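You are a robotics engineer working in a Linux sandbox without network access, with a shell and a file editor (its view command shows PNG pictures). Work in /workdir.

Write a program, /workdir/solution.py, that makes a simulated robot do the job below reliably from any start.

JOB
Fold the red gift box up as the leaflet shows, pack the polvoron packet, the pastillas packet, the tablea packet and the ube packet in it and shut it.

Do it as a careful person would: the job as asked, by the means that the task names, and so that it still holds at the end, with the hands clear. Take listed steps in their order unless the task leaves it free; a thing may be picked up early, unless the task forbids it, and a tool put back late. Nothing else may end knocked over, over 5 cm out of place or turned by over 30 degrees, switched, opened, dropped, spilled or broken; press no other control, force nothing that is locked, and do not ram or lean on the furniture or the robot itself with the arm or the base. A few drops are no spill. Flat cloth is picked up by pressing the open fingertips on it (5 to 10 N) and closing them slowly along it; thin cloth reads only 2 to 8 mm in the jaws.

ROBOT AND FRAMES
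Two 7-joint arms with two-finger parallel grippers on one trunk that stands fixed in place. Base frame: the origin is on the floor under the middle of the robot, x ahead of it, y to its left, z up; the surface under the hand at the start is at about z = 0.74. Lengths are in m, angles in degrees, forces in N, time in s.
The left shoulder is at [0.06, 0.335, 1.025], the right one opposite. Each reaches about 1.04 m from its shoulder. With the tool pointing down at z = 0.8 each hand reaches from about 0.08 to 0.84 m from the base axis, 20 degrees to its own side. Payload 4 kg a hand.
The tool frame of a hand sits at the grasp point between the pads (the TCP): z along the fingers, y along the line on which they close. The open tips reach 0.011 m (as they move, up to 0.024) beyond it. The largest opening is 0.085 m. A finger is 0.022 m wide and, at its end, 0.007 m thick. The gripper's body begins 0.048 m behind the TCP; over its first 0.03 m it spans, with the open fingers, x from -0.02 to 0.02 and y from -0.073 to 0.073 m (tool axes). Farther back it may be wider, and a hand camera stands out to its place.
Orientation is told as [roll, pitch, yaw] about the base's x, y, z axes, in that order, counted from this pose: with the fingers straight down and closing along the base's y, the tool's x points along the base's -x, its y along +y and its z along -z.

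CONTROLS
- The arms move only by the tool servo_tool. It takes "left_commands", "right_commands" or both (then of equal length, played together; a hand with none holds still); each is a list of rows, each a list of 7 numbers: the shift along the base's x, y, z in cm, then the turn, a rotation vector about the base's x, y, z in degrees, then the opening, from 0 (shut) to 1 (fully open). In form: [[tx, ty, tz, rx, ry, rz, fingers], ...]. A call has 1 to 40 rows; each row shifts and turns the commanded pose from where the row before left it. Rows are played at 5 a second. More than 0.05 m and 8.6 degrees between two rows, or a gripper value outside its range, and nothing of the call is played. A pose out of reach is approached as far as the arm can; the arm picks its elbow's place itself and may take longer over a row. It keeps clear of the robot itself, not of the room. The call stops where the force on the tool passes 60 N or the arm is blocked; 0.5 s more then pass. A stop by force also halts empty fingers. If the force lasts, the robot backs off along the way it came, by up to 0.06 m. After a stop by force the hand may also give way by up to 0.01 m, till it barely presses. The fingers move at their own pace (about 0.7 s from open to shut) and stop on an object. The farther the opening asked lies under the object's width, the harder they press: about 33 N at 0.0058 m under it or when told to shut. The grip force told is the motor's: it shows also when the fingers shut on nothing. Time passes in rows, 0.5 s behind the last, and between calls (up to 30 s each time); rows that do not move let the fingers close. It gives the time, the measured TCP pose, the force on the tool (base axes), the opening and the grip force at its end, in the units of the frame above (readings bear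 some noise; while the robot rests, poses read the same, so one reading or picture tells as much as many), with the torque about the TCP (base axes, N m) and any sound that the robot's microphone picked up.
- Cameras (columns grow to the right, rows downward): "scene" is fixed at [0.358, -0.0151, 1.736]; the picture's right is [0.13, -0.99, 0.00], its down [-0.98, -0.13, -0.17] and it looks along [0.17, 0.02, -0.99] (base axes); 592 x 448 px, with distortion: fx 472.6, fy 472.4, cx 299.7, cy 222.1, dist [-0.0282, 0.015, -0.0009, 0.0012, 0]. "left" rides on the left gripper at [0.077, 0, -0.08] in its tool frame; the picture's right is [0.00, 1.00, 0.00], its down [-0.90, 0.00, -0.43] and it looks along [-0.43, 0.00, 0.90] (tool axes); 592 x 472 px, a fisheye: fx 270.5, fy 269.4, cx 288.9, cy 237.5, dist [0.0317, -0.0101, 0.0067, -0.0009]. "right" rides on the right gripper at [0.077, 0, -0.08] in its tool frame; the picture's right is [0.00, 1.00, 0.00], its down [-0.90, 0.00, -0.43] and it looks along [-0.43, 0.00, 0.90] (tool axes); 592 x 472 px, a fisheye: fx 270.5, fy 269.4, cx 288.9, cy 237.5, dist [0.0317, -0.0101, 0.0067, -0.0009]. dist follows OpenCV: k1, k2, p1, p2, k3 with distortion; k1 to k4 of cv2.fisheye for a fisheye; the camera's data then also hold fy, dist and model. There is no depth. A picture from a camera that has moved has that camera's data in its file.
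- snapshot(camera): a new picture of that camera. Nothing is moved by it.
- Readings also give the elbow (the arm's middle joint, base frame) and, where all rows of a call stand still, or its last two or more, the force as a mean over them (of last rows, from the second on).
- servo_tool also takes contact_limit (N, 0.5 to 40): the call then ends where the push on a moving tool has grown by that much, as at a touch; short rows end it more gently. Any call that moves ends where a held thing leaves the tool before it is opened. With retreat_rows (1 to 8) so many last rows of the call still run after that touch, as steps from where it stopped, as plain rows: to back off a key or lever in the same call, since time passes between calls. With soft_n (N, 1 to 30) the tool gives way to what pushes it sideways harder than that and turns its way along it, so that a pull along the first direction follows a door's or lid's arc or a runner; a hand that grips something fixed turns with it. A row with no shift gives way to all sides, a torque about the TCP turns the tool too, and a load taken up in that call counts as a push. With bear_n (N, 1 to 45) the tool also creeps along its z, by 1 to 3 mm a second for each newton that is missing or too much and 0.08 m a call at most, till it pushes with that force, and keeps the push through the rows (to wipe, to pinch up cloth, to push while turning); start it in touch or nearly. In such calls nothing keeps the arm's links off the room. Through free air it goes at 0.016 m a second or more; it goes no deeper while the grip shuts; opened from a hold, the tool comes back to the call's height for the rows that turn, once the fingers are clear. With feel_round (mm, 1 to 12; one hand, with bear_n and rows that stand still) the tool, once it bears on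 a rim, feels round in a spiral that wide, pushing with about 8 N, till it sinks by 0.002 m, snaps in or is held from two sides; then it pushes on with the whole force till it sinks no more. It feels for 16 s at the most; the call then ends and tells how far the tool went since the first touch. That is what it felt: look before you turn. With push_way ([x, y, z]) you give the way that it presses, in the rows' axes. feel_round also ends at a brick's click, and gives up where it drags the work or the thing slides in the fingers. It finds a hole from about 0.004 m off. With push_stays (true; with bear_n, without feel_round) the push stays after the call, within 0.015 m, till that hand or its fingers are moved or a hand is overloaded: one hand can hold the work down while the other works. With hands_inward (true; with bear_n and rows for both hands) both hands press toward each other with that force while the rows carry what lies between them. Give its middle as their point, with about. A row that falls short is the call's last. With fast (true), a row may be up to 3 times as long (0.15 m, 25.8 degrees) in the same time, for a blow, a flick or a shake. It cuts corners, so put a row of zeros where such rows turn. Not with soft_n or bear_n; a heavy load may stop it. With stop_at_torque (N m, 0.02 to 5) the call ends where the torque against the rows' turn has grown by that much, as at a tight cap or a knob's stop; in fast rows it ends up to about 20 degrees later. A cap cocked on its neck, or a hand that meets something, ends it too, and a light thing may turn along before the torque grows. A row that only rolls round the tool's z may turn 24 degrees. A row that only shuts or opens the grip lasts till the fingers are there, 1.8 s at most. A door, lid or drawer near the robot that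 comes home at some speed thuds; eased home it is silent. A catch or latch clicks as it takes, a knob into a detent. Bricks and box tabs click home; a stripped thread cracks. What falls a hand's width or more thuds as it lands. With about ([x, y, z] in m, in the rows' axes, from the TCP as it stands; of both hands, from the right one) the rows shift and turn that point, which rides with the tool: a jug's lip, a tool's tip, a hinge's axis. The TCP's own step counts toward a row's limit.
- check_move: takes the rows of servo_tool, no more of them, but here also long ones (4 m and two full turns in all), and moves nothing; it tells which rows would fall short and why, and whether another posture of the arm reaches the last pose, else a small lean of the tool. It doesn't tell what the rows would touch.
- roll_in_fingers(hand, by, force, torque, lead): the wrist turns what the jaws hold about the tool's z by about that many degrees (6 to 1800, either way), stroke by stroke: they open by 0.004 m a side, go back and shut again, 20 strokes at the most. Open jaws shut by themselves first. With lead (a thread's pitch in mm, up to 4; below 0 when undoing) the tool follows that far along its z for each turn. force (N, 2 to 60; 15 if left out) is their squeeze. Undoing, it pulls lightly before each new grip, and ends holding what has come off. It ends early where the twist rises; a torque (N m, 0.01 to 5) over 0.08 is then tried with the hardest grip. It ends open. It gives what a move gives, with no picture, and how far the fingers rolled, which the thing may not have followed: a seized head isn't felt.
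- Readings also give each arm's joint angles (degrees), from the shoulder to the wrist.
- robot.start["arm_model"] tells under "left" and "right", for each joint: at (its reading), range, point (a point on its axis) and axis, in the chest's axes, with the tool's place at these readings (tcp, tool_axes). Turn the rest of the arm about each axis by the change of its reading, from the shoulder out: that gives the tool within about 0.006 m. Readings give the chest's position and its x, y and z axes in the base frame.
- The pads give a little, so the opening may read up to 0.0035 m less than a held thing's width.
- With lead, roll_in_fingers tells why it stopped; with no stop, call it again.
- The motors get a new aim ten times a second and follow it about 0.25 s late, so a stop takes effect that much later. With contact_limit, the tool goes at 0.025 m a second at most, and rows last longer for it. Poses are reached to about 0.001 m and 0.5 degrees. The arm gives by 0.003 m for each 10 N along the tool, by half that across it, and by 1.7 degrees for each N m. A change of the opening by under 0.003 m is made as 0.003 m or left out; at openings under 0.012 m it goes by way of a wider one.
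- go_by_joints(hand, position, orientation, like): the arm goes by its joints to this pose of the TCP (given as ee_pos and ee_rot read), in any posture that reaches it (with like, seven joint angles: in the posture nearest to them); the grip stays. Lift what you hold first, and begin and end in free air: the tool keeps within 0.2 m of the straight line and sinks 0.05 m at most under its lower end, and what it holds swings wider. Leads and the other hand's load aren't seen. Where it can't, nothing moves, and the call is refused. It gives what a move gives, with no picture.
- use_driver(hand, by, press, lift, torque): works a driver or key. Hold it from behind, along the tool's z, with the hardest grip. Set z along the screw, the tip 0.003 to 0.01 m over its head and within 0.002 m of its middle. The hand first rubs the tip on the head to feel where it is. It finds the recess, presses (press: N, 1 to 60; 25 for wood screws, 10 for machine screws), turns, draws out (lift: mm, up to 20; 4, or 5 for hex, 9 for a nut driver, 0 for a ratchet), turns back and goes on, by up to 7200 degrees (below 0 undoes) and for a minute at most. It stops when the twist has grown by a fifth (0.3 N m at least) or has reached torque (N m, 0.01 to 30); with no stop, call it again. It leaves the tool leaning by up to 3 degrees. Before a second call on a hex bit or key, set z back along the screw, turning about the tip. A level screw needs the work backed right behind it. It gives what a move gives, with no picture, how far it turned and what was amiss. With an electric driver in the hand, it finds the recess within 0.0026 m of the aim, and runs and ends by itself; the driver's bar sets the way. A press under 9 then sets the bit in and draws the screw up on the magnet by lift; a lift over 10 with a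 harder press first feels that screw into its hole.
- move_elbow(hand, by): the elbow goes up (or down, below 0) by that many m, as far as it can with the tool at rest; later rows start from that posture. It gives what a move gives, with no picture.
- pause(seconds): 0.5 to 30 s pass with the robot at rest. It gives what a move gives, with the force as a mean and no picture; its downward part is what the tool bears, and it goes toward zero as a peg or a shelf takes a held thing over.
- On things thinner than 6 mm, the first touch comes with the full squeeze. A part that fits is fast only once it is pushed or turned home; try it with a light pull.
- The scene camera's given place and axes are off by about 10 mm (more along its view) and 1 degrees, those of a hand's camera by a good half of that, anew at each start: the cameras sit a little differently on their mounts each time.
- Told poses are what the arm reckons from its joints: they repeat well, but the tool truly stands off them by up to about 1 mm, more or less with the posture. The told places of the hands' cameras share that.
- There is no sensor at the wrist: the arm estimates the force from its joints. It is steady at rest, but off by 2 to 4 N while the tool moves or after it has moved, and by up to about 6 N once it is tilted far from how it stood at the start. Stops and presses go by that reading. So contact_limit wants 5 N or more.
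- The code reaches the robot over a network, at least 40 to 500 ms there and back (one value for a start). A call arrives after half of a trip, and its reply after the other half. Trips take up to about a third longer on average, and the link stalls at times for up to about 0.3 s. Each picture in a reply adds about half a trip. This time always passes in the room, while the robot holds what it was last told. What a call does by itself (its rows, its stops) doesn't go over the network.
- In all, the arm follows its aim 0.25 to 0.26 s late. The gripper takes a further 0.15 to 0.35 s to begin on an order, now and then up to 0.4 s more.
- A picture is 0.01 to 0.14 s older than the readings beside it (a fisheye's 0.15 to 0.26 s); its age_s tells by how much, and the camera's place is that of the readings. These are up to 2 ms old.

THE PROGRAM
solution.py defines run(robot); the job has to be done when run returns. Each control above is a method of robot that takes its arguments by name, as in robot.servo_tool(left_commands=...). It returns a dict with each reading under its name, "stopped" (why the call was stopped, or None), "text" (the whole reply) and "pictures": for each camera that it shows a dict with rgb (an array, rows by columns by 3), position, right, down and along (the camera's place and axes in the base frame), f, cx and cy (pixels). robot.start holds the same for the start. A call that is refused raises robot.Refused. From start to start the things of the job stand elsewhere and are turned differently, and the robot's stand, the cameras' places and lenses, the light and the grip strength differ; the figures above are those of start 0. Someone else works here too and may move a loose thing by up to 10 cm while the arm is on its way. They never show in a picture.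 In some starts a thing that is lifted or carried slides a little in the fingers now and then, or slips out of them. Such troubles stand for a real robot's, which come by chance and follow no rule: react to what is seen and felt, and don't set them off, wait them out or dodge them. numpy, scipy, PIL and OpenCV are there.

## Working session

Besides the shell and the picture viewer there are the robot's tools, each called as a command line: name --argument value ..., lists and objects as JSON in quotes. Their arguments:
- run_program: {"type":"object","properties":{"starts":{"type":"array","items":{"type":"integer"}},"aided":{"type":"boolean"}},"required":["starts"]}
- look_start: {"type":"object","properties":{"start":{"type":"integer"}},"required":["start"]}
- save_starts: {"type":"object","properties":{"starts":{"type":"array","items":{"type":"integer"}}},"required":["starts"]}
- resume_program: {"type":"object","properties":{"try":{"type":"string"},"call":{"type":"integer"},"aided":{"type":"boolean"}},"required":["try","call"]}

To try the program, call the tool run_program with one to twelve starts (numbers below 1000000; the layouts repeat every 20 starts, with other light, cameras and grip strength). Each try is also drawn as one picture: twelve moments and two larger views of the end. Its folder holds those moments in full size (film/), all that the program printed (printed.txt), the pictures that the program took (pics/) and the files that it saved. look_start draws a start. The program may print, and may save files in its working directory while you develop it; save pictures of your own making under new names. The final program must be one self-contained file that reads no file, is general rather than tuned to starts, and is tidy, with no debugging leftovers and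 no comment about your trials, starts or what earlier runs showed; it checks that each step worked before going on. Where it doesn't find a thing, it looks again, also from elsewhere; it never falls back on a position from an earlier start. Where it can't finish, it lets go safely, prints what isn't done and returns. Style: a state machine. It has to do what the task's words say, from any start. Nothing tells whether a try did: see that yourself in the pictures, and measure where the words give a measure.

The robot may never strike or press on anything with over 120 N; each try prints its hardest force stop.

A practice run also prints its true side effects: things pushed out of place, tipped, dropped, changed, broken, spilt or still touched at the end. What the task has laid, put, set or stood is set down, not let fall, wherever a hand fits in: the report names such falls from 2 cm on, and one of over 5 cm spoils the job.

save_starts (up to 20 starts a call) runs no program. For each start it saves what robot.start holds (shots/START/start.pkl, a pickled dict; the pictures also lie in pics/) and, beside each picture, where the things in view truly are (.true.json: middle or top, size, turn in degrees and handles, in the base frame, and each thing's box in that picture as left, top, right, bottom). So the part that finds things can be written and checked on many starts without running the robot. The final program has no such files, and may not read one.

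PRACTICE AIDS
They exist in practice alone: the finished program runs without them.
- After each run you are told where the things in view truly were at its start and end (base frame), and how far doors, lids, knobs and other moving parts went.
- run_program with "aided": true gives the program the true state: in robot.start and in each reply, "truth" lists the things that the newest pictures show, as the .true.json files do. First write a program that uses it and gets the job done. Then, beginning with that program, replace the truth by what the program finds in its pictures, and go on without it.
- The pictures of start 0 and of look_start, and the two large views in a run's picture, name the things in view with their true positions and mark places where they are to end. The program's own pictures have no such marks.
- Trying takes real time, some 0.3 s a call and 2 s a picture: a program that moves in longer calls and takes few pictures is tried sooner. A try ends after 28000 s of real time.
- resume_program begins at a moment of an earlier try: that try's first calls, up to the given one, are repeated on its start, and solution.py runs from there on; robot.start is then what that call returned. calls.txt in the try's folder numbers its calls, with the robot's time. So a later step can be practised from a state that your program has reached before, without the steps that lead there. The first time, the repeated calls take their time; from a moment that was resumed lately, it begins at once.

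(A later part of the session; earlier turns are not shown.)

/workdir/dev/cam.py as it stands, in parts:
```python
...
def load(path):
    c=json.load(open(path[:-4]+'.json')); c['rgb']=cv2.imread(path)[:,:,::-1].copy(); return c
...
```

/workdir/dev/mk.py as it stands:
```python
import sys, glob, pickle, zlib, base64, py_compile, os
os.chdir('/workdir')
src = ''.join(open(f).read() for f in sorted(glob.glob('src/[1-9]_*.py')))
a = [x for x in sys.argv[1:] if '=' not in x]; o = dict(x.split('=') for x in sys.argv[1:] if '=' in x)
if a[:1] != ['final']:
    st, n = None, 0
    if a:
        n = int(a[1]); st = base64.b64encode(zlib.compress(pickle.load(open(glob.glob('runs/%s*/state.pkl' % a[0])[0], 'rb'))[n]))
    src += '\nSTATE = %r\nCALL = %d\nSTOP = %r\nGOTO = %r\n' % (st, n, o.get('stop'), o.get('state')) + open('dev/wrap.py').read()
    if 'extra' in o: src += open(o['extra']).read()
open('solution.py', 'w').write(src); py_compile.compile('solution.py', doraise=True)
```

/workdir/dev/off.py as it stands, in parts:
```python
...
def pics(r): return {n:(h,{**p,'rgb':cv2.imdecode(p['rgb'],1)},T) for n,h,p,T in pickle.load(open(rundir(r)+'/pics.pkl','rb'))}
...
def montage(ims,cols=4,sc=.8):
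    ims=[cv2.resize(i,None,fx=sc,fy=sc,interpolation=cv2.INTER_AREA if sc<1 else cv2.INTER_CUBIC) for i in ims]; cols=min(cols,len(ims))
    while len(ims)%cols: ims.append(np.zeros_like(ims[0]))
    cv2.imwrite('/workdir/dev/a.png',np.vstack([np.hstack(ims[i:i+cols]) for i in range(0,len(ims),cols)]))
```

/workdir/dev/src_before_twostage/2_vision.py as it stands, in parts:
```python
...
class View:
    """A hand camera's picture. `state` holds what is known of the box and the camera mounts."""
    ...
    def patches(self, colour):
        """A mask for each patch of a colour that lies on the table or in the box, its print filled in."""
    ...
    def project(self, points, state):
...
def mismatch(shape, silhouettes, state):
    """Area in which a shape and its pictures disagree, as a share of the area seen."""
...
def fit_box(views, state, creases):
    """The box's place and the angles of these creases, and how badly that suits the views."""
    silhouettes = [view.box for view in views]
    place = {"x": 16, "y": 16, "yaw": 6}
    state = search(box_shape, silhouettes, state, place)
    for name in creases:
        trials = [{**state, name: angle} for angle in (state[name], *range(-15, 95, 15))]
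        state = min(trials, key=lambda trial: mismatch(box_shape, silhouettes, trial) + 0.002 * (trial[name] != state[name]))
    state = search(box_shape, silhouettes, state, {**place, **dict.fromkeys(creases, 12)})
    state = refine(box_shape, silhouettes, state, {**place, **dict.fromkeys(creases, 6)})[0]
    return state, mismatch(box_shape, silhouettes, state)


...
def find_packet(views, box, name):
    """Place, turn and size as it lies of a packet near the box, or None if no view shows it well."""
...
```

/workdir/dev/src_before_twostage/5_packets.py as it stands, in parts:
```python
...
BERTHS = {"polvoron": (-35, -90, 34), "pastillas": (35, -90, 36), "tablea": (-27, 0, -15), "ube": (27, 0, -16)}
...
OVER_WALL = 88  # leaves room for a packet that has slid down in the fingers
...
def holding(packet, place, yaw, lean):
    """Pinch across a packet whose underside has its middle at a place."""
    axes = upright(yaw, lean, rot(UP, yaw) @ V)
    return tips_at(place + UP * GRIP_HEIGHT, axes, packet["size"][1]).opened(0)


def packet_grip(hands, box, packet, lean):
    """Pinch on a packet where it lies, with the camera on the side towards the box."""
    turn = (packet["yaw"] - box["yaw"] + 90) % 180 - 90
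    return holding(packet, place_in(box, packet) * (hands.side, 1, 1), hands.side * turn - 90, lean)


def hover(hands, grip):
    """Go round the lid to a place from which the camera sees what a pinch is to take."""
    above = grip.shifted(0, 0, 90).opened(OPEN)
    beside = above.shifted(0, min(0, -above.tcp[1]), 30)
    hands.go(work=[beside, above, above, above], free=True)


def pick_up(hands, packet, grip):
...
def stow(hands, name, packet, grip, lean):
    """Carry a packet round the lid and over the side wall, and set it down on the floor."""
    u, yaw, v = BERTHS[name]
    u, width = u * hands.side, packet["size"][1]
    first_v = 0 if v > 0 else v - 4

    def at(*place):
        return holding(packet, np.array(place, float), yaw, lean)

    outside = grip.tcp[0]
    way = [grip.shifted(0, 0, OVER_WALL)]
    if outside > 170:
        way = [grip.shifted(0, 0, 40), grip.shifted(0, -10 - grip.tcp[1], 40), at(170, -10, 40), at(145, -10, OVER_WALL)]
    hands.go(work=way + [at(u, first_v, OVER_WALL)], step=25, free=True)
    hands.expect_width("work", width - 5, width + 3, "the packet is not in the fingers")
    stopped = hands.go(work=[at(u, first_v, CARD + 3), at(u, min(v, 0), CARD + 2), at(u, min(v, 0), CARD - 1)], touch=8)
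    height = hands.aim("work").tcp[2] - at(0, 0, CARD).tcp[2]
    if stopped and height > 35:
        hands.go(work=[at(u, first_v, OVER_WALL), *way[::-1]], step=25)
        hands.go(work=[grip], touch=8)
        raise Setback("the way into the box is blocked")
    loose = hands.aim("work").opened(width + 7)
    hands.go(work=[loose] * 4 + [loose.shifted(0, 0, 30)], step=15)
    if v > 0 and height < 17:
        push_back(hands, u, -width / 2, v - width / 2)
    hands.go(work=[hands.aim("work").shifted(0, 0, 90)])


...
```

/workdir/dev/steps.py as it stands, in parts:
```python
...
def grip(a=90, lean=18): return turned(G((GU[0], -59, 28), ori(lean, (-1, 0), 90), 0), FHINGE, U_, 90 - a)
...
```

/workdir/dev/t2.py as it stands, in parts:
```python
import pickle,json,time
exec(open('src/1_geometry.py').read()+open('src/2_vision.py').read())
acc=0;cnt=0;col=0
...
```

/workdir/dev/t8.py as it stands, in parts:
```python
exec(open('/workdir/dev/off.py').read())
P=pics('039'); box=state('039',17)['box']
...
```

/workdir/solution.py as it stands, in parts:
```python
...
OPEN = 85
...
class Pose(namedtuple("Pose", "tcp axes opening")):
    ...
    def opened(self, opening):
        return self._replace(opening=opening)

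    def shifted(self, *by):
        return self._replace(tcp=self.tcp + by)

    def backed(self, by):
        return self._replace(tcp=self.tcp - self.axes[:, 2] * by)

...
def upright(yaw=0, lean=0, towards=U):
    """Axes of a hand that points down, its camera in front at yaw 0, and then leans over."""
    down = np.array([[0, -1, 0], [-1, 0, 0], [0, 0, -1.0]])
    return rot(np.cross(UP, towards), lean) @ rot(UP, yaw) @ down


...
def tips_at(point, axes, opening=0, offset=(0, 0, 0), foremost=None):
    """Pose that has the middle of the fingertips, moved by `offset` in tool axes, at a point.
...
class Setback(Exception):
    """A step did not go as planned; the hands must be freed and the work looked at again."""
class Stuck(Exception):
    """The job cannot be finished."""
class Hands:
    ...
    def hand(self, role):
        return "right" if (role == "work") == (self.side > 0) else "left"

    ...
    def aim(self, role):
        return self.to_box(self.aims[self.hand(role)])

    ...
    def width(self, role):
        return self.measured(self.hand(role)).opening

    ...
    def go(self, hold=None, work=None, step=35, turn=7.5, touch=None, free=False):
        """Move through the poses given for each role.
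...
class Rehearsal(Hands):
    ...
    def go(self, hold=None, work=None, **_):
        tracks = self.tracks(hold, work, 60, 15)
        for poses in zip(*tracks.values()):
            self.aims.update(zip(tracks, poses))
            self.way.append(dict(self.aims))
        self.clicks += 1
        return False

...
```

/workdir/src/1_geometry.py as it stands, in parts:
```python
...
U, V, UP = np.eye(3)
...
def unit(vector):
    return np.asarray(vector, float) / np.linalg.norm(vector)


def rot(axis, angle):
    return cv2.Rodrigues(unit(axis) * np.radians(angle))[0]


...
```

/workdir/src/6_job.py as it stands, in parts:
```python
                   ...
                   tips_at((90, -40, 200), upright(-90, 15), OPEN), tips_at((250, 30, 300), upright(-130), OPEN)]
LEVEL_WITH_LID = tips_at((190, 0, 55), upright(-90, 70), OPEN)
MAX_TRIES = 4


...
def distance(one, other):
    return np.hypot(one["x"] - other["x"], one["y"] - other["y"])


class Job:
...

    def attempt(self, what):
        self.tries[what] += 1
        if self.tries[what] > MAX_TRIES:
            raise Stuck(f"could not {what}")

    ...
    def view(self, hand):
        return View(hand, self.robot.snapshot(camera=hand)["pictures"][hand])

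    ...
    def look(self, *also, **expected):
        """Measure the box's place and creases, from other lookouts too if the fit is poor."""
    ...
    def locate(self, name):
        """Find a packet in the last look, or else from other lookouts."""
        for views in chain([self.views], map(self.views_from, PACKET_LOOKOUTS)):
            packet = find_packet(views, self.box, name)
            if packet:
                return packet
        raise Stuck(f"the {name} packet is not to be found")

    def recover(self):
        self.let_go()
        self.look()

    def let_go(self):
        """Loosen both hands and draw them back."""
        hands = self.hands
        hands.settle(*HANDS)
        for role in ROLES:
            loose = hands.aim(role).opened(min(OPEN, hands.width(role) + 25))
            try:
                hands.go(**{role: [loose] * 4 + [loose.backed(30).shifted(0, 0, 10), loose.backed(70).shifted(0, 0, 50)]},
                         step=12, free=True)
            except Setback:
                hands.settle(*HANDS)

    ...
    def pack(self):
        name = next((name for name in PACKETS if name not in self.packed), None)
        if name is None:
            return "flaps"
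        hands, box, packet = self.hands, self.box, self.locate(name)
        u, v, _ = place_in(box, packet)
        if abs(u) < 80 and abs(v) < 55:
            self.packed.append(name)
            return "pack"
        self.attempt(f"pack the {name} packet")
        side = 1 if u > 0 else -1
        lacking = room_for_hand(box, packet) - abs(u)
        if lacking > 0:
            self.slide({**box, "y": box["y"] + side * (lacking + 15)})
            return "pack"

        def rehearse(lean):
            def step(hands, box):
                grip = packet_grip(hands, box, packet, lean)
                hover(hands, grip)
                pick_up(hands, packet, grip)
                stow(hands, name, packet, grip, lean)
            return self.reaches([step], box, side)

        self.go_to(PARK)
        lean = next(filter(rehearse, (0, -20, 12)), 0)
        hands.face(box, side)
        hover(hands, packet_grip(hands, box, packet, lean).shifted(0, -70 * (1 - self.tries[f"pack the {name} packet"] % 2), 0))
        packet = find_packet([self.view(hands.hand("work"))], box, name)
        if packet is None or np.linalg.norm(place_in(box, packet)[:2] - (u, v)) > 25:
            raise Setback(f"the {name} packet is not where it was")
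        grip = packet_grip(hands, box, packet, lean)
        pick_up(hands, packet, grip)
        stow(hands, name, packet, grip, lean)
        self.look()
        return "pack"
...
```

```bash
cd /workdir; cp -r src dev/src_083; python3 - <<'E'
import re
p='src/6_job.py'; s=open(p).read()
s=s.replace('''LEVEL_WITH_LID = tips_at((190, 0, 55), upright(-90, 70), OPEN)
MAX_TRIES = 4
''','''BESIDE_PACKET = [(0, 0, 0), (0, -70, 0), (-30, -30, 70)]
LEVEL_WITH_LID = tips_at((190, 0, 55), upright(-90, 70), OPEN)
MAX_TRIES = 5
MAX_PICKS = 9
''')
s=s.replace('''    def attempt(self, what):
        self.tries[what] += 1
        if self.tries[what] > MAX_TRIES:
''','''    def attempt(self, what, most=MAX_TRIES):
        self.tries[what] += 1
        if self.tries[what] > most:
''')
s=s.replace('''        raise Stuck(f"the {name} packet is not to be found")
''','''        raise Stuck(f"the {name} packet is not to be found")

    def look_closely(self, name, packet, grip):
        """Measure a packet from just above it, or from beside it if the hand's shadow hides it."""
        for shift in BESIDE_PACKET:
            hover(self.hands, grip.shifted(*shift))
            seen = find_packet([self.view(self.hands.hand("work"))], self.box, name)
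            if seen and distance(seen, packet) < 25:
                return seen
        raise Setback(f"the {name} packet is not where it was")
''')
s=s.replace('''        self.attempt(f"pack the {name} packet")
''','''        self.attempt(f"pack the {name} packet", MAX_PICKS)
''')
old=s[s.index('        hover(hands, packet_grip(hands, box, packet, lean).shifted(0, -70'):s.index('''        grip = packet_grip(hands, box, packet, lean)
        pick_up(hands, packet, grip)
        stow(hands, name, packet, grip, lean)
        self.look()''')]
s=s.replace(old,'''        packet = self.look_closely(name, packet, packet_grip(hands, box, packet, lean))
''')
s=s.replace('''                hands.go(**{role: [loose] * 4 + [loose.backed(30).shifted(0, 0, 10), loose.backed(70).shifted(0, 0, 50)]},
                         step=12, free=True)
''','''                hands.go(**{role: [loose] * 4 + away}, step=12, free=True)
''')
s=s.replace('''            loose = hands.aim(role).opened(min(OPEN, hands.width(role) + 25))
''','''            loose = hands.aim(role).opened(min(OPEN, hands.width(role) + 25))
            away = [loose.backed(30).shifted(0, 0, 10), loose.backed(70).shifted(0, 0, 50)]
''')
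open(p,'w').write(s)
p='src/5_packets.py'; s=open(p).read()
s=s.replace('''        way = [grip.shifted(0, 0, 40), grip.shifted(0, -10 - grip.tcp[1], 40), at(170, -10, 40), at(145, -10, OVER_WALL)]
''','''        way = [grip.shifted(0, 0, 40), grip.shifted(0, -10 - grip.tcp[1], 40),
               at(170, -10, 40), at(145, -10, OVER_WALL)]
''')
open(p,'w').write(s)
p='src/2_vision.py'; s=open(p).read()
s=s.replace('''        state = min(trials, key=lambda trial: mismatch(box_shape, silhouettes, trial) + 0.002 * (trial[name] != state[name]))
''','''        wrong = [mismatch(box_shape, silhouettes, trial) + 0.002 * (trial[name] != state[name]) for trial in trials]
        state = trials[np.argmin(wrong)]
''')
open(p,'w').write(s)
E
awk 'length>120{print FILENAME": "FNR": "length}' src/*.py; python3 dev/mk.py final; python3 -m pyflakes solution.py 2>&1 | head; tail -c 600 runs/083_start60/printed.txt
```

```text
python3.13: No module named pyflakes
pack: the packet is not in the fingers
pack: the packet is not in the fingers
pack: the packet is not in the fingers
The box is folded, packed and shut.
```

View /workdir/runs/083_start60/film.png

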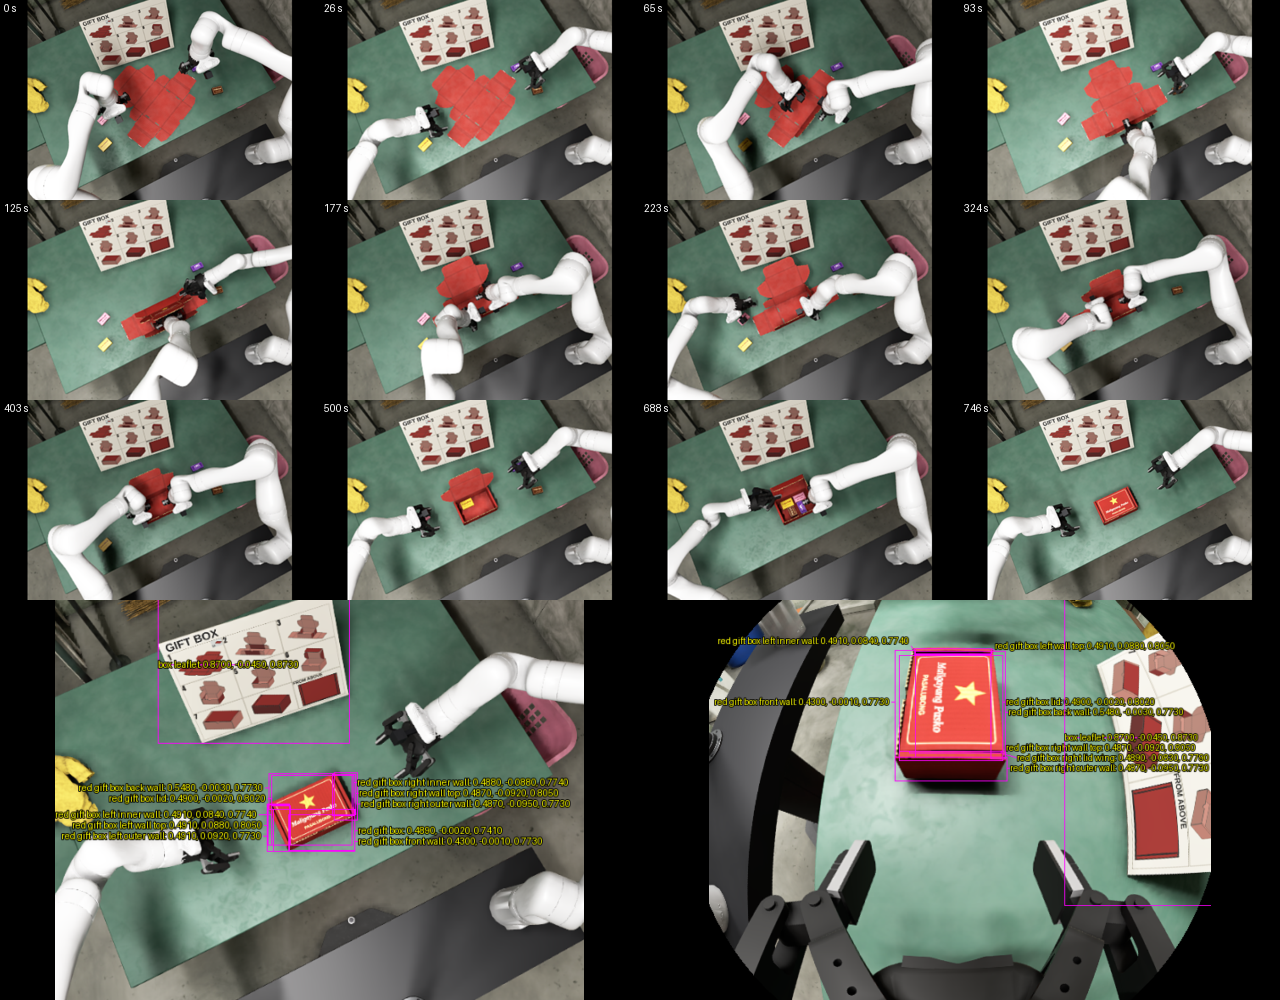

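```bash
cd /workdir; ls runs/083_start60/film; python3 - <<'E'
import cv2,glob
f=sorted(glob.glob('/workdir/runs/083_start60/film/*'))
im=cv2.imread([x for x in f if x.endswith(('png','jpg'))][0]); print(im.shape)
s=cv2.imread('/workdir/runs/083_start60/pics/000_scene.png'); print(s.shape)
c=s[0:170,100:350]; cv2.imwrite('/workdir/dev/a.png',cv2.resize(c,None,fx=5,fy=5,interpolation=cv2.INTER_CUBIC))
E
```

```text
00_0s.png
01_26s.png
02_65s.png
03_93s.png
04_125s.png
05_177s.png
06_223s.png
07_324s.png
08_403s.png
09_500s.png
10_688s.png
11_746s.png
(400, 640, 3)
(448, 592, 3)
```

View /workdir/dev/a.png

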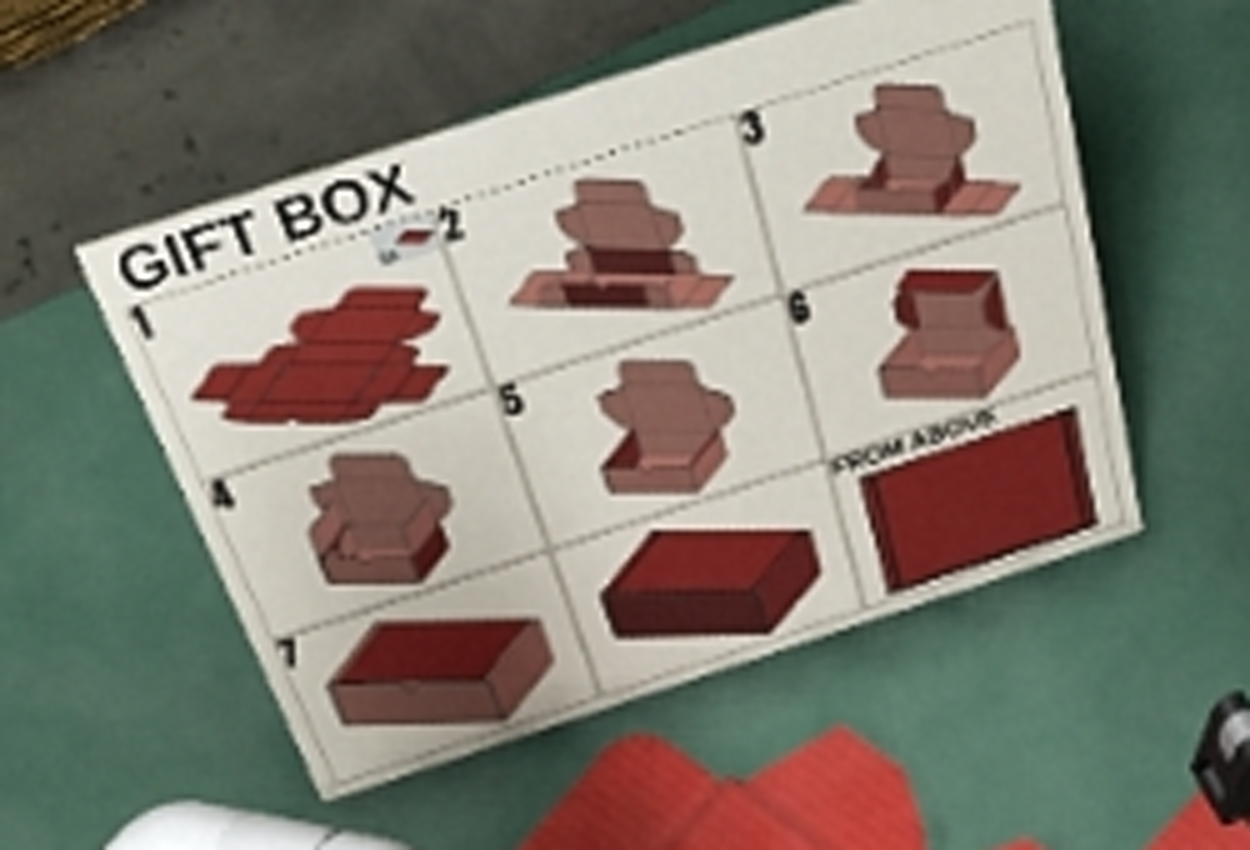

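```bash
cd /workdir; python3 dev/mk.py 083_start57 208 stop=flaps; head -3 runs/083_start57/calls.txt; sed -n 206,210p runs/083_start57/calls.txt
```

```text
1 1.3 s servo_tool
2 4.9 s go_by_joints
3 5.7 s servo_tool
206 418.4 s servo_tool
207 418.5 s snapshot
208 418.8 s snapshot
209 421.5 s servo_tool
210 421.6 s snapshot
```

resume_program --try "083_start57" --call 208 --aided true

```text
start 57: the program ran to its end; ended at 592 s after 89 calls; force stops 0; side effects: none; picture: runs/084_start57/film.png
truly, at the start (base frame, m): red gift box middle [0.359, 0.045, 0.741], turned -113.0 degrees; polvoron packet middle [0.333, 0.332, 0.751], turned -94.0 degrees; red gift box inside top [0.362, 0.044, 0.743], turned -113.0 degrees; pastillas packet middle [0.478, 0.337, 0.75], turned -81.0 degrees; tablea packet middle [0.352, -0.267, 0.752], turned -83.0 degrees; ube packet middle [0.51, -0.28, 0.749], turned -107.0 degrees; red gift box right lid wing middle [0.483, -0.123, 0.741], turned to 0.0 degrees (shut 90.0, open 0.0); red gift box right back ear middle [0.395, -0.097, 0.741], turned to 0.0 degrees (shut 90.0, open 0.0); red gift box left inner wall middle [0.435, 0.224, 0.741], turned to 0.0 degrees (shut 90.0, open 0.0); red gift box left wall top middle [0.422, 0.192, 0.741], turned to 0.0 degrees (shut 90.0, open 0.0); red gift box right wall top middle [0.296, -0.102, 0.741], turned to 0.0 degrees (shut 90.0, open 0.0); red gift box left outer wall middle [0.408, 0.16, 0.741], turned to -0.0 degrees (shut 90.0, open 0.0); red gift box right outer wall middle [0.31, -0.07, 0.741], turned to -0.0 degrees (shut 90.0, open 0.0); red gift box right inner wall middle [0.282, -0.133, 0.741], turned to 0.0 degrees (shut 90.0, open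 0.0); red gift box lid middle [0.524, -0.025, 0.741], turned to -0.0 degrees (shut 90.0, open 0.0); red gift box back wall middle [0.442, 0.009, 0.741], turned to -0.0 degrees (shut 90.0, open 0.0)
truly, at the end (base frame, m): red gift box middle [0.492, 0.005, 0.741], turned -90.0 degrees; polvoron packet middle [0.526, 0.039, 0.754], turned -89.0 degrees; red gift box inside top [0.496, 0.005, 0.743], turned -90.0 degrees; pastillas packet middle [0.531, -0.032, 0.753], turned -90.0 degrees; tablea packet middle [0.478, 0.032, 0.755], turned 0.0 degrees; ube packet middle [0.478, -0.022, 0.752], turned 1.0 degrees; red gift box right lid wing middle [0.571, -0.1, 0.86], turned to -0.6 degrees (shut 90.0, open 0.0); red gift box left lid wing middle [0.571, 0.111, 0.86], turned to -1.2 degrees (shut 90.0, open 0.0); red gift box right wall top middle [0.493, -0.085, 0.805], turned to 87.4 degrees (shut 90.0, open 0.0); red gift box left wall top middle [0.492, 0.095, 0.805], turned to 89.0 degrees (shut 90.0, open 0.0); red gift box tuck flap middle [0.597, 0.005, 0.94], turned to -0.0 degrees (shut 90.0, open 0.0); red gift box right outer wall middle [0.493, -0.088, 0.773], turned to 89.6 degrees (shut 90.0, open 0.0); red gift box left outer wall middle [0.492, 0.099, 0.773], turned to 89.6 degrees (shut 90.0, open 0.0); red gift box right inner wall middle [0.493, -0.081, 0.774], turned to 91.9 degrees (shut 90.0, open 0.0); red gift box left inner wall middle [0.492, 0.092, 0.774], turned to 90.3 degrees (shut 90.0, open 0.0); red gift box right back ear middle [0.526, -0.085, 0.772], turned to 89.5 degrees (shut 90.0, open 0.0)
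truly, parts that move: red gift box right lid wing turns from 90 (shut) to 0 (open) degrees: 0 at the start, -0.7 to 0.7 on the way, -0.6 at the end; red gift box right back ear turns from 90 (shut) to 0 (open) degrees: 0 at the start, -12.7 to 158.4 on the way, 89.5 at the end; red gift box left inner wall turns from 90 (shut) to 0 (open) degrees: 0 at the start, -0.1 to 99.1 on the way, 90.3 at the end; red gift box left wall top turns from 90 (shut) to 0 (open) degrees: 0 at the start, -0.1 to 98.6 on the way, 89 at the end; red gift box right wall top turns from 90 (shut) to 0 (open) degrees: 0 at the start, 0 to 97.9 on the way, 87.4 at the end; red gift box left outer wall turns from 90 (shut) to 0 (open) degrees: -0 at the start, -0 to 90.4 on the way, 89.6 at the end; red gift box right outer wall turns from 90 (shut) to 0 (open) degrees: -0 at the start, -0 to 90.4 on the way, 89.6 at the end; red gift box right inner wall turns from 90 (shut) to 0 (open) degrees: 0 at the start, 0 to 109.9 on the way, 91.9 at the end
pack: the packet is not in the fingers
Not finished: dev stop; stopped at the step 'flaps'.
```

```bash
cd /workdir; cat > dev/x.py <<'E'

_stow = stow
DROPS = {'polvoron': (20, -4), 'tablea': (91, -10)}
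def stow(hands, name, packet, grip, lean):
    if name in DROPS and not isinstance(hands, Rehearsal):
        u, v = DROPS.pop(name); yaw = BERTHS[name][1]
        at = lambda *p: holding(packet, np.array(p, float), yaw, lean)
        hands.go(work=[grip.shifted(0, 0, 40), grip.shifted(0, -10 - grip.tcp[1], 40), at(170, -10, 40), at(145, -10, OVER_WALL), at(u, v, OVER_WALL)], step=25, free=True)
        hands.go(work=[hands.aim('work').opened(60)] * 5)
        raise Setback('test')
    _stow(hands, name, packet, grip, lean)
E
python3 dev/mk.py 083_start57 208 extra=dev/x.py
```

```text
(no output)
```

resume_program --try "083_start57" --call 208 --aided true

```text
start 57: the program ran to its end; ended at 563 s after 83 calls; force stops 0; side effects: gift polvoron was dropped, not set down; gift tablea was dropped, not set down; polvoron packet was let fall 8 cm into its place; tablea packet was let fall 7 cm into its place; picture: runs/085_start57/film.png
truly, at the start (base frame, m): red gift box middle [0.359, 0.045, 0.741], turned -113.0 degrees; polvoron packet middle [0.333, 0.332, 0.751], turned -94.0 degrees; red gift box inside top [0.362, 0.044, 0.743], turned -113.0 degrees; pastillas packet middle [0.478, 0.337, 0.75], turned -81.0 degrees; tablea packet middle [0.352, -0.267, 0.752], turned -83.0 degrees; ube packet middle [0.51, -0.28, 0.749], turned -107.0 degrees; red gift box right lid wing middle [0.483, -0.123, 0.741], turned to 0.0 degrees (shut 90.0, open 0.0); red gift box right back ear middle [0.395, -0.097, 0.741], turned to 0.0 degrees (shut 90.0, open 0.0); red gift box left inner wall middle [0.435, 0.224, 0.741], turned to 0.0 degrees (shut 90.0, open 0.0); red gift box left wall top middle [0.422, 0.192, 0.741], turned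 to 0.0 degrees (shut 90.0, open 0.0); red gift box right wall top middle [0.296, -0.102, 0.741], turned to 0.0 degrees (shut 90.0, open 0.0); red gift box left outer wall middle [0.408, 0.16, 0.741], turned to -0.0 degrees (shut 90.0, open 0.0); red gift box right outer wall middle [0.31, -0.07, 0.741], turned to -0.0 degrees (shut 90.0, open 0.0); red gift box right inner wall middle [0.282, -0.133, 0.741], turned to 0.0 degrees (shut 90.0, open 0.0); red gift box lid middle [0.524, -0.025, 0.741], turned to -0.0 degrees (shut 90.0, open 0.0); red gift box back wall middle [0.442, 0.009, 0.741], turned to -0.0 degrees (shut 90.0, open 0.0)
truly, at the end (base frame, m): red gift box middle [0.489, 0.005, 0.741], turned -90.0 degrees; polvoron packet middle [0.488, 0.023, 0.754], turned -74.0 degrees; red gift box inside top [0.493, 0.005, 0.743], turned -90.0 degrees; pastillas packet middle [0.492, -0.035, 0.765], turned -91.0 degrees; tablea packet middle [0.467, -0.115, 0.758], turned -3.0 degrees; ube packet middle [0.51, -0.28, 0.749], turned -107.0 degrees; red gift box right lid wing middle [0.568, -0.1, 0.86], turned to -0.6 degrees (shut 90.0, open 0.0); red gift box left lid wing middle [0.568, 0.111, 0.86], turned to -1.3 degrees (shut 90.0, open 0.0); red gift box tuck flap middle [0.594, 0.005, 0.94], turned to -0.0 degrees (shut 90.0, open 0.0); red gift box right wall top middle [0.489, -0.085, 0.805], turned to 87.4 degrees (shut 90.0, open 0.0); red gift box left wall top middle [0.489, 0.095, 0.805], turned to 89.0 degrees (shut 90.0, open 0.0); red gift box lid middle [0.567, 0.005, 0.859], turned to -17.4 degrees (shut 90.0, open 0.0); red gift box right outer wall middle [0.489, -0.089, 0.773], turned to 89.6 degrees (shut 90.0, open 0.0); red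 gift box left outer wall middle [0.489, 0.099, 0.773], turned to 89.6 degrees (shut 90.0, open 0.0); red gift box right back ear middle [0.523, -0.085, 0.772], turned to 89.5 degrees (shut 90.0, open 0.0); red gift box left back ear middle [0.522, 0.095, 0.772], turned to 89.5 degrees (shut 90.0, open 0.0)
truly, parts that move: red gift box right lid wing turns from 90 (shut) to 0 (open) degrees: 0 at the start, -0.6 to 0 on the way, -0.6 at the end; red gift box right back ear turns from 90 (shut) to 0 (open) degrees: 0 at the start, 0 to 89.5 on the way, 89.5 at the end; red gift box left inner wall turns from 90 (shut) to 0 (open) degrees: 0 at the start, 0 to 90.3 on the way, 90.3 at the end; red gift box left wall top turns from 90 (shut) to 0 (open) degrees: 0 at the start, 0 to 89 on the way, 89 at the end; red gift box right wall top turns from 90 (shut) to 0 (open) degrees: 0 at the start, 0 to 87.4 on the way, 87.4 at the end; red gift box left outer wall turns from 90 (shut) to 0 (open) degrees: -0 at the start, -0 to 89.6 on the way, 89.6 at the end; red gift box right outer wall turns from 90 (shut) to 0 (open) degrees: -0 at the start, -0 to 89.6 on the way, 89.6 at the end; red gift box right inner wall turns from 90 (shut) to 0 (open) degrees: 0 at the start, 0 to 92 on the way, 92 at the end
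pack: test
pack: the packet is not in the fingers
pack: test
Not finished: the tablea packet is not to be found; stopped at the step 'pack'.
```

```bash
cd /workdir; grep -v -e 'go_to' -e check -e 'fit wrong' -e let_go runs/085_start57/log.txt | sed -n '1,/flaps/p' | cut -c1-190
```

```text
== 208 pack (491 4 0.5)  Lid -17
find polvoron None 
find polvoron (334 330 -2) uv(-327 -154) (62, 40, 22) err(0.9 -2.3 2)
214 hover:1070  L(328 -155 122) F(-0 1 -1) w85 j132,19,36,71 box(1 -2 -0) F 90 
find polvoron None 
216 hover:1070  L(327 -223 121) F(0 -1 1) w85 j143,11,30,79 box(1 -2 -0)  
find polvoron (333 332 -1) uv(-330 -154) (62, 40, 22) err(0.3 -0.0 3)
218 pick_up:1075  L(330 -155 66) F(0 -2 0) w64 j136,28,23,62 box(1 -2 -0)  
219 pick_up:1076  L(329 -154 32) F(1 -0 0) w64 j138,35,14,56 box(1 -2 -0)  
220 pick_up:1078  L(330 -154 32) F(1 -1 1) w41 j138,35,14,57 box(1 -2 -0)  
221 stow:1545  L(19 -3 119) F(1 1 -1) w40 j85,21,57,38 box(1 -2 -0) pol(19 -2 98 y-91 t0) 
222 stow:1546  L(20 -4 119) F(0 1 -1) w60 j85,21,57,37 box(1 -2 -0) pol(19 -2 14 y-74 t0) 
== SETBACK test
== 227 pack (491 4 0.3) err(1.8 -0.6 0.3) Lid -17/-17
find polvoron (489 20 18) uv(-16 -2) (62, 40, 22) err(0.9 -3.1 2)
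== 227 pack (491 4 0.3) err(1.8 -0.6 0.3) Lid -17/-17
find pastillas None 
find pastillas (476 339 8) uv(-334 -13) (60, 36, 20) err(-1.7 1.5 -1)
233 hover:1070  L(335 -13 123) F(-0 -0 1) w85 j107,18,46,66 box(1 -2 -0)  
find pastillas None 
235 hover:1070  L(334 -83 122) F(2 0 -1) w85 j120,17,40,66 box(1 -2 -0)  
find pastillas (478 337 9) uv(-333 -11) (60, 36, 20) err(0.2 0.3 0)
237 pick_up:1075  L(333 -10 67) F(0 0 -0) w60 j110,22,38,62 box(1 -2 -0) pas(408 -47 10 y-77 t0) 
238 pick_up:1076  L(333 -11 33) F(-0 -0 -0) w60 j111,24,32,60 box(1 -2 -0) pas(417 -50 10 y-76 t0) 
239 pick_up:1078  L(333 -11 33) F(0 -0 -0) w0 j111,24,32,60 box(1 -2 -0)  
== SETBACK the packet is not in the fingers
== 244 pack (491 4 0.3) err(1.8 -0.8 0.3) Lid -17/-17
find pastillas None 
find pastillas (436 421 14) uv(-417 -53) (60, 36, 20) err(-2.0 -0.3 0)
250 hover:1070  L(417 -53 122) F(0 -1 0) w85 j113,17,43,73 box(1 -2 -0)  
find pastillas None 
252 hover:1070  L(416 -123 123) F(-0 -1 -1) w85 j124,15,38,77 box(1 -2 -0)  
find pastillas (437 421 14) uv(-417 -52) (60, 36, 20) err(-0.7 -0.5 0)
254 pick_up:1075  L(417 -51 67) F(1 -1 0) w60 j115,21,34,69 box(1 -2 -0)  
255 pick_up:1076  L(417 -52 32) F(2 -2 0) w60 j117,24,28,67 box(1 -2 -0)  
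256 pick_up:1078  L(417 -52 32) F(1 -2 0) w36 j117,24,28,67 box(1 -2 -0)  
257 stow:1096  L(-35 -0 120) F(2 -1 1) w36 j76,19,61,36 box(1 -2 -0) pas(-36 0 98 y-90 t0) 
258 stow:1098  L(-35 1 57) F(0 -2 0) w36 j79,21,54,35 box(1 -2 -0) pas(-35 1 35 y-90 t0) stopped in row 3 (left hand): the force on the tool changed by as much as was asked; the commanded po
259 stow:1105  L(-35 -0 87) F(1 -1 -1) w43 j78,20,57,35 box(1 -2 -0) pas(-39 1 25 y-91 t26) 
260 stow:1108  L(-34 0 177) F(2 -0 0) w43 j72,18,69,38 box(1 -2 -0)  
== 263 pack (491 4 0.4) err(1.6 -1.1 0.4) Lid -17/-17
find pastillas (490 -17 0) uv(21 -1) (60, 36, 20) err(-2.4 18.1 1)
== 263 pack (491 4 0.4) err(1.6 -1.1 0.4) Lid -17/-17
find tablea (352 -269 3) uv(272 -141) (52, 36, 24) err(-0.3 -2.3 -4)
266 hover:1070  R(273 -141 122) F(0 -0 -1) w85 j128,20,37,60 box(-1 -2 -0)  
find tablea (351 -267 6) uv(270 -141) (52, 36, 24) err(-0.7 -0.4 -1)
268 pick_up:1075  R(270 -142 67) F(2 1 -1) w60 j132,30,26,53 box(-1 -2 -0) RBE 90 
269 pick_up:1076  R(270 -141 32) F(3 1 -1) w60 j133,36,18,47 box(-1 -2 -0)  
270 pick_up:1078  R(270 -141 33) F(2 1 -1) w36 j133,36,18,47 box(-1 -2 -0)  
271 stow:1545  R(91 -10 120) F(1 -0 1) w36 j92,41,62,116 box(-1 -2 -0) tab(90 -10 100 y0 t0) 
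272 stow:1546  R(91 -10 120) F(2 0 -2) w60 j92,41,62,117 box(-1 -2 -0) tab(119 -24 18 y-3 t90) 
== SETBACK test
== 277 pack (491 4 0.3) err(1.8 -1.0 0.3) Lid -17/-17
find tablea None 
find tablea None 
find tablea None 
find tablea None 
find tablea None 
== 291 end (491 4 0.3) err(1.8 -1.0 0.3) Lid -17/-17
mount [ 2.55  0.57 -0.25 -0.1   0.03  0.1  -1.95  7.51 -0.87 -0.2  -0.06  0.18] z 739.9
```

```bash
cd /workdir; cat > dev/t9.py <<'E'
exec(open('/workdir/dev/off.py').read())
P=pics('085_start57'); box=state('085_start57',277)['box']
ims=[]; name='tablea'
for n in [k for k in P if k>=276 and P[k][0]=='right']:
    h,p,T=P[n]; v=View(h,p); im=np.ascontiguousarray(p['rgb'][:,:,::-1]).copy()
    m=v.colours[name].astype(np.uint8)
    for c in cv2.findContours(m,cv2.RETR_LIST,cv2.CHAIN_APPROX_NONE)[0]: im[c[:,0,1],c[:,0,0]]=(255,255,0)
    for pa in v.patches(name):
        for c in cv2.findContours(pa.astype(np.uint8),cv2.RETR_LIST,cv2.CHAIN_APPROX_NONE)[0]: im[c[:,0,1],c[:,0,0]]=(255,0,0)
    print(n,name,len(list(v.patches(name))),bool(find_packet([v],box,name)))
    ims.append(im)
montage(ims,3,.9)
E
python3 dev/t9.py
```

```text
277 tablea 1 False
280 tablea 0 False
283 tablea 1 False
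286 tablea 1 False
289 tablea 0 False
```

View /workdir/dev/a.png

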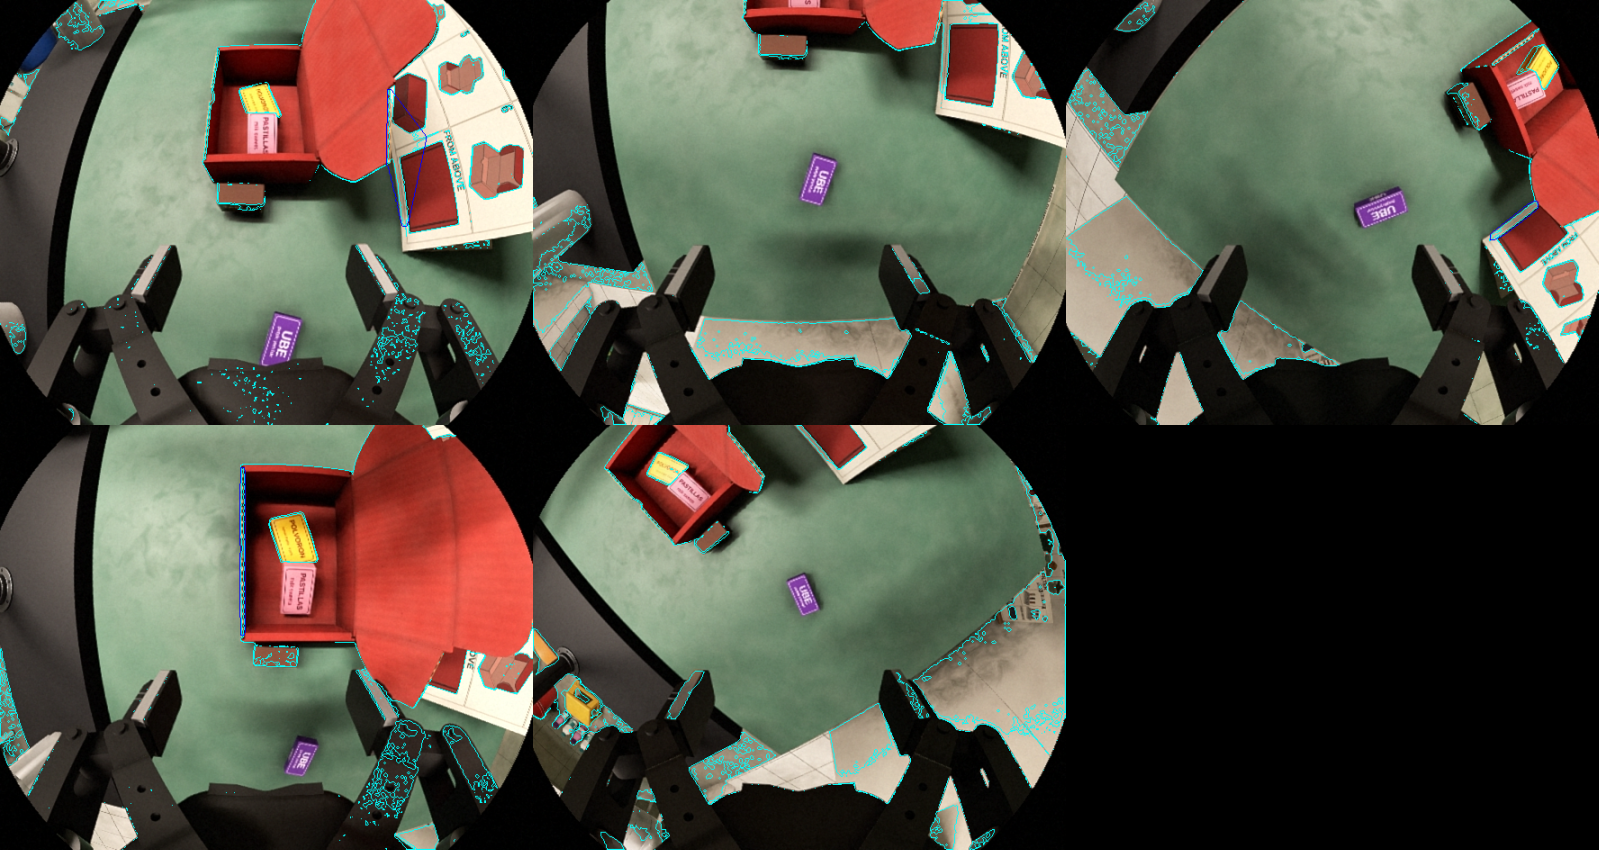

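```bash
cd /workdir; cat > dev/t9.py <<'E'
exec(open('/workdir/dev/off.py').read())
import matplotlib; matplotlib.use('Agg'); import matplotlib.pyplot as plt
E
python3 -c "import matplotlib" 2>&1; cat > dev/t9.py <<'E'
exec(open('/workdir/dev/off.py').read())
def rb(p):
    rgb=cv2.GaussianBlur(p['rgb'].astype(np.float32),(0,0),.8); r,g,b=cv2.split(rgb); return (r-g)/(r+g+20),(b-g)/(b+g+20),rgb
P=pics('085_start57')
for n,pt in ((277,(268,213)),(280,(278,49)),(286,(305,257))):
    R,B,rgb=rb(P[n][1]); x,y=pt; print(n,R[y-2:y+3,x-2:x+3].mean(),B[y-2:y+3,x-2:x+3].mean(),rgb[y,x])
# side faces of tablea, top face and card in many runs
rows=[]
for d in sorted(glob.glob('/workdir/runs/078_*')+glob.glob('/workdir/runs/083_*')):
    r=d.split('/')[-1]; P=pics(r); S=pickle.load(open(d+'/state.pkl','rb')); box=pickle.loads(S[max(S)])[0]['box']
    side=[];top=[];card=[]
    for n,(h,p,T) in P.items():
        t=T.get('tablea packet')
        if h!='right' or not t or n>230: continue
        v=View.__new__(View); v.hand=h; v.picture=p; v.position=1000*np.array(p['position']); v.axes=np.array([p['right'],p['down'],p['along']]).T
        R,B,rgb=rb(p); c=np.array(t['centre'])*1000; A=rot(UP,t['yaw'])
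        for ax,half,store in ((0,26,side),(1,18,side),(2,12,top)):
            for s in (1,-1):
                nrm=A[:,ax]*s; q=c+nrm*half; w=v.position-q
                if nrm@unit(w)<.4 or np.linalg.norm(w)>380: continue
                x,y=np.round(v.project(q[None],box)[0]).astype(int)
                if 20<x<570 and 10<y<260: store.append((R[y,x],B[y,x],rgb[y,x].max(),ax))
        m=(R>.2); m=cv2.erode(m.astype(np.uint8),np.ones((15,15)))>0
        if m.sum()>3000: card.append(np.percentile(B[m],[2,50]).tolist()+np.percentile(R[m],[2,50]).tolist()+np.percentile((B/R)[m],[1,50]).tolist())
    f=lambda a: np.median(a,axis=0)[:3] if len(a) else None
    print(r,'side',f(side),len(side),'top',f(top),'card',np.median(card,axis=0))
E
python3 dev/t9.py
```

```text
Traceback (most recent call last):
  File "<string>", line 1, in <module>
    import matplotlib
ModuleNotFoundError: No module named 'matplotlib'
277 0.21432337 -0.11004062 [140.98  87.65  68.02]
280 0.21920854 -0.12012805 [139.59  85.48  65.81]
286 0.23405811 -0.13342014 [141.62  83.53  61.59]
078_start40 side [ 0.2  -0.14 45.04] 3 top [  0.09  -0.1  139.71] card [-0.05 -0.03  0.32  0.36 -0.11 -0.08]
078_start41 side [ 0.19 -0.14 74.51] 2 top [  0.21  -0.17 136.05] card [-0.06 -0.04  0.29  0.34 -0.16 -0.13]
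078_start42 side [ 0.21 -0.16 62.68] 2 top [  0.14  -0.12 161.95] card [-0.07 -0.05  0.31  0.36 -0.17 -0.14]
078_start43 side [ 0.22 -0.18 47.74] 1 top [ 0.2  -0.21 90.65] card [-0.07 -0.05  0.28  0.34 -0.18 -0.15]
078_start44 side [ 0.25 -0.2  55.46] 1 top [  0.2   -0.15 153.36] card [-0.1  -0.07  0.32  0.38 -0.24 -0.19]
078_start45 side [ 0.21 -0.17 63.39] 3 top [  0.15  -0.13 162.06] card [-0.09 -0.07  0.32  0.37 -0.24 -0.2 ]
078_start46 side [ 0.2  -0.16 50.03] 3 top [  0.21  -0.14 157.79] card [-0.07 -0.05  0.29  0.34 -0.18 -0.15]
078_start47 side [ 0.2  -0.16 49.43] 2 top [  0.26  -0.22 133.96] card [-0.07 -0.05  0.27  0.33 -0.21 -0.16]
078_start48 side [ 0.16 -0.1  45.89] 3 top [  0.05  -0.05 180.17] card [-0.02 -0.01  0.27  0.32 -0.05 -0.03]
078_start49 side [ 0.14 -0.16 39.97] 1 top [  0.09  -0.11 180.26] card [-0.08 -0.06  0.27  0.32 -0.23 -0.19]
078_start50 side [ 0.19 -0.15 64.32] 1 top [  0.07  -0.05 201.15] card [-0.06 -0.04  0.29  0.34 -0.16 -0.11]
078_start51 side [ 0.22 -0.2  66.01] 1 top [  0.15  -0.16 160.67] card [-0.12 -0.09  0.32  0.38 -0.29 -0.24]
083_start52 side [ 0.21 -0.19 53.62] 3 top [  0.18  -0.16 142.46] card [-0.09 -0.07  0.31  0.36 -0.24 -0.19]
083_start53 side [ 0.25 -0.2  47.74] 3 top [  0.14  -0.11 208.03] card [-0.09 -0.07  0.32  0.37 -0.22 -0.18]
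083_start54 side [ 0.23 -0.16 62.03] 2 top [  0.16  -0.13 148.03] card [-0.08 -0.06  0.29  0.34 -0.21 -0.17]
083_start55 side [ 0.16 -0.13 63.36] 5 top [  0.16  -0.13 143.75] card [-0.04 -0.03  0.26  0.33 -0.11 -0.08]
083_start56 side [ 0.24 -0.17 49.83] 1 top [  0.14  -0.12 159.24] card [-0.09 -0.07  0.35  0.4  -0.2  -0.16]
083_start57 side [ 0.26 -0.2  52.68] 1 top [  0.18  -0.14 150.78] card [-0.11 -0.08  0.36  0.41 -0.23 -0.2 ]
083_start58 side [ 0.21 -0.18 47.7 ] 3 top [  0.22  -0.17 135.97] card [-0.08 -0.06  0.31  0.37 -0.19 -0.16]
083_start59 side [ 0.24 -0.13 43.78] 3 top [ 0.2  -0.16 95.61] card [-0.04 -0.03  0.31  0.37 -0.1  -0.07]
083_start60 side [ 0.22 -0.18 76.39] 3 top [  0.06  -0.08 246.06] card [-0.07 -0.05  0.28  0.35 -0.2  -0.15]
083_start61 side [ 0.18 -0.09 60.14] 1 top [  0.08  -0.05 164.1 ] card [-0.03 -0.01  0.29  0.34 -0.08 -0.04]
083_start62 side [ 0.19 -0.18 52.89] 2 top [  0.13  -0.13 110.62] card [-0.08 -0.06  0.27  0.33 -0.22 -0.18]
083_start63 side [ 0.23 -0.15 36.41] 1 top [ 0.25 -0.22 66.54] card [-0.04 -0.02  0.32  0.37 -0.09 -0.06]/workdir/dev/t9.py:24: RuntimeWarning: divide by zero encountered in divide
  if m.sum()>3000: card.append(np.percentile(B[m],[2,50]).tolist()+np.percentile(R[m],[2,50]).tolist()+np.percentile((B/R)[m],[1,50]).tolist())
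/workdir/dev/t9.py:24: RuntimeWarning: invalid value encountered in divide
  if m.sum()>3000: card.append(np.percentile(B[m],[2,50]).tolist()+np.percentile(R[m],[2,50]).tolist()+np.percentile((B/R)[m],[1,50]).tolist())
```

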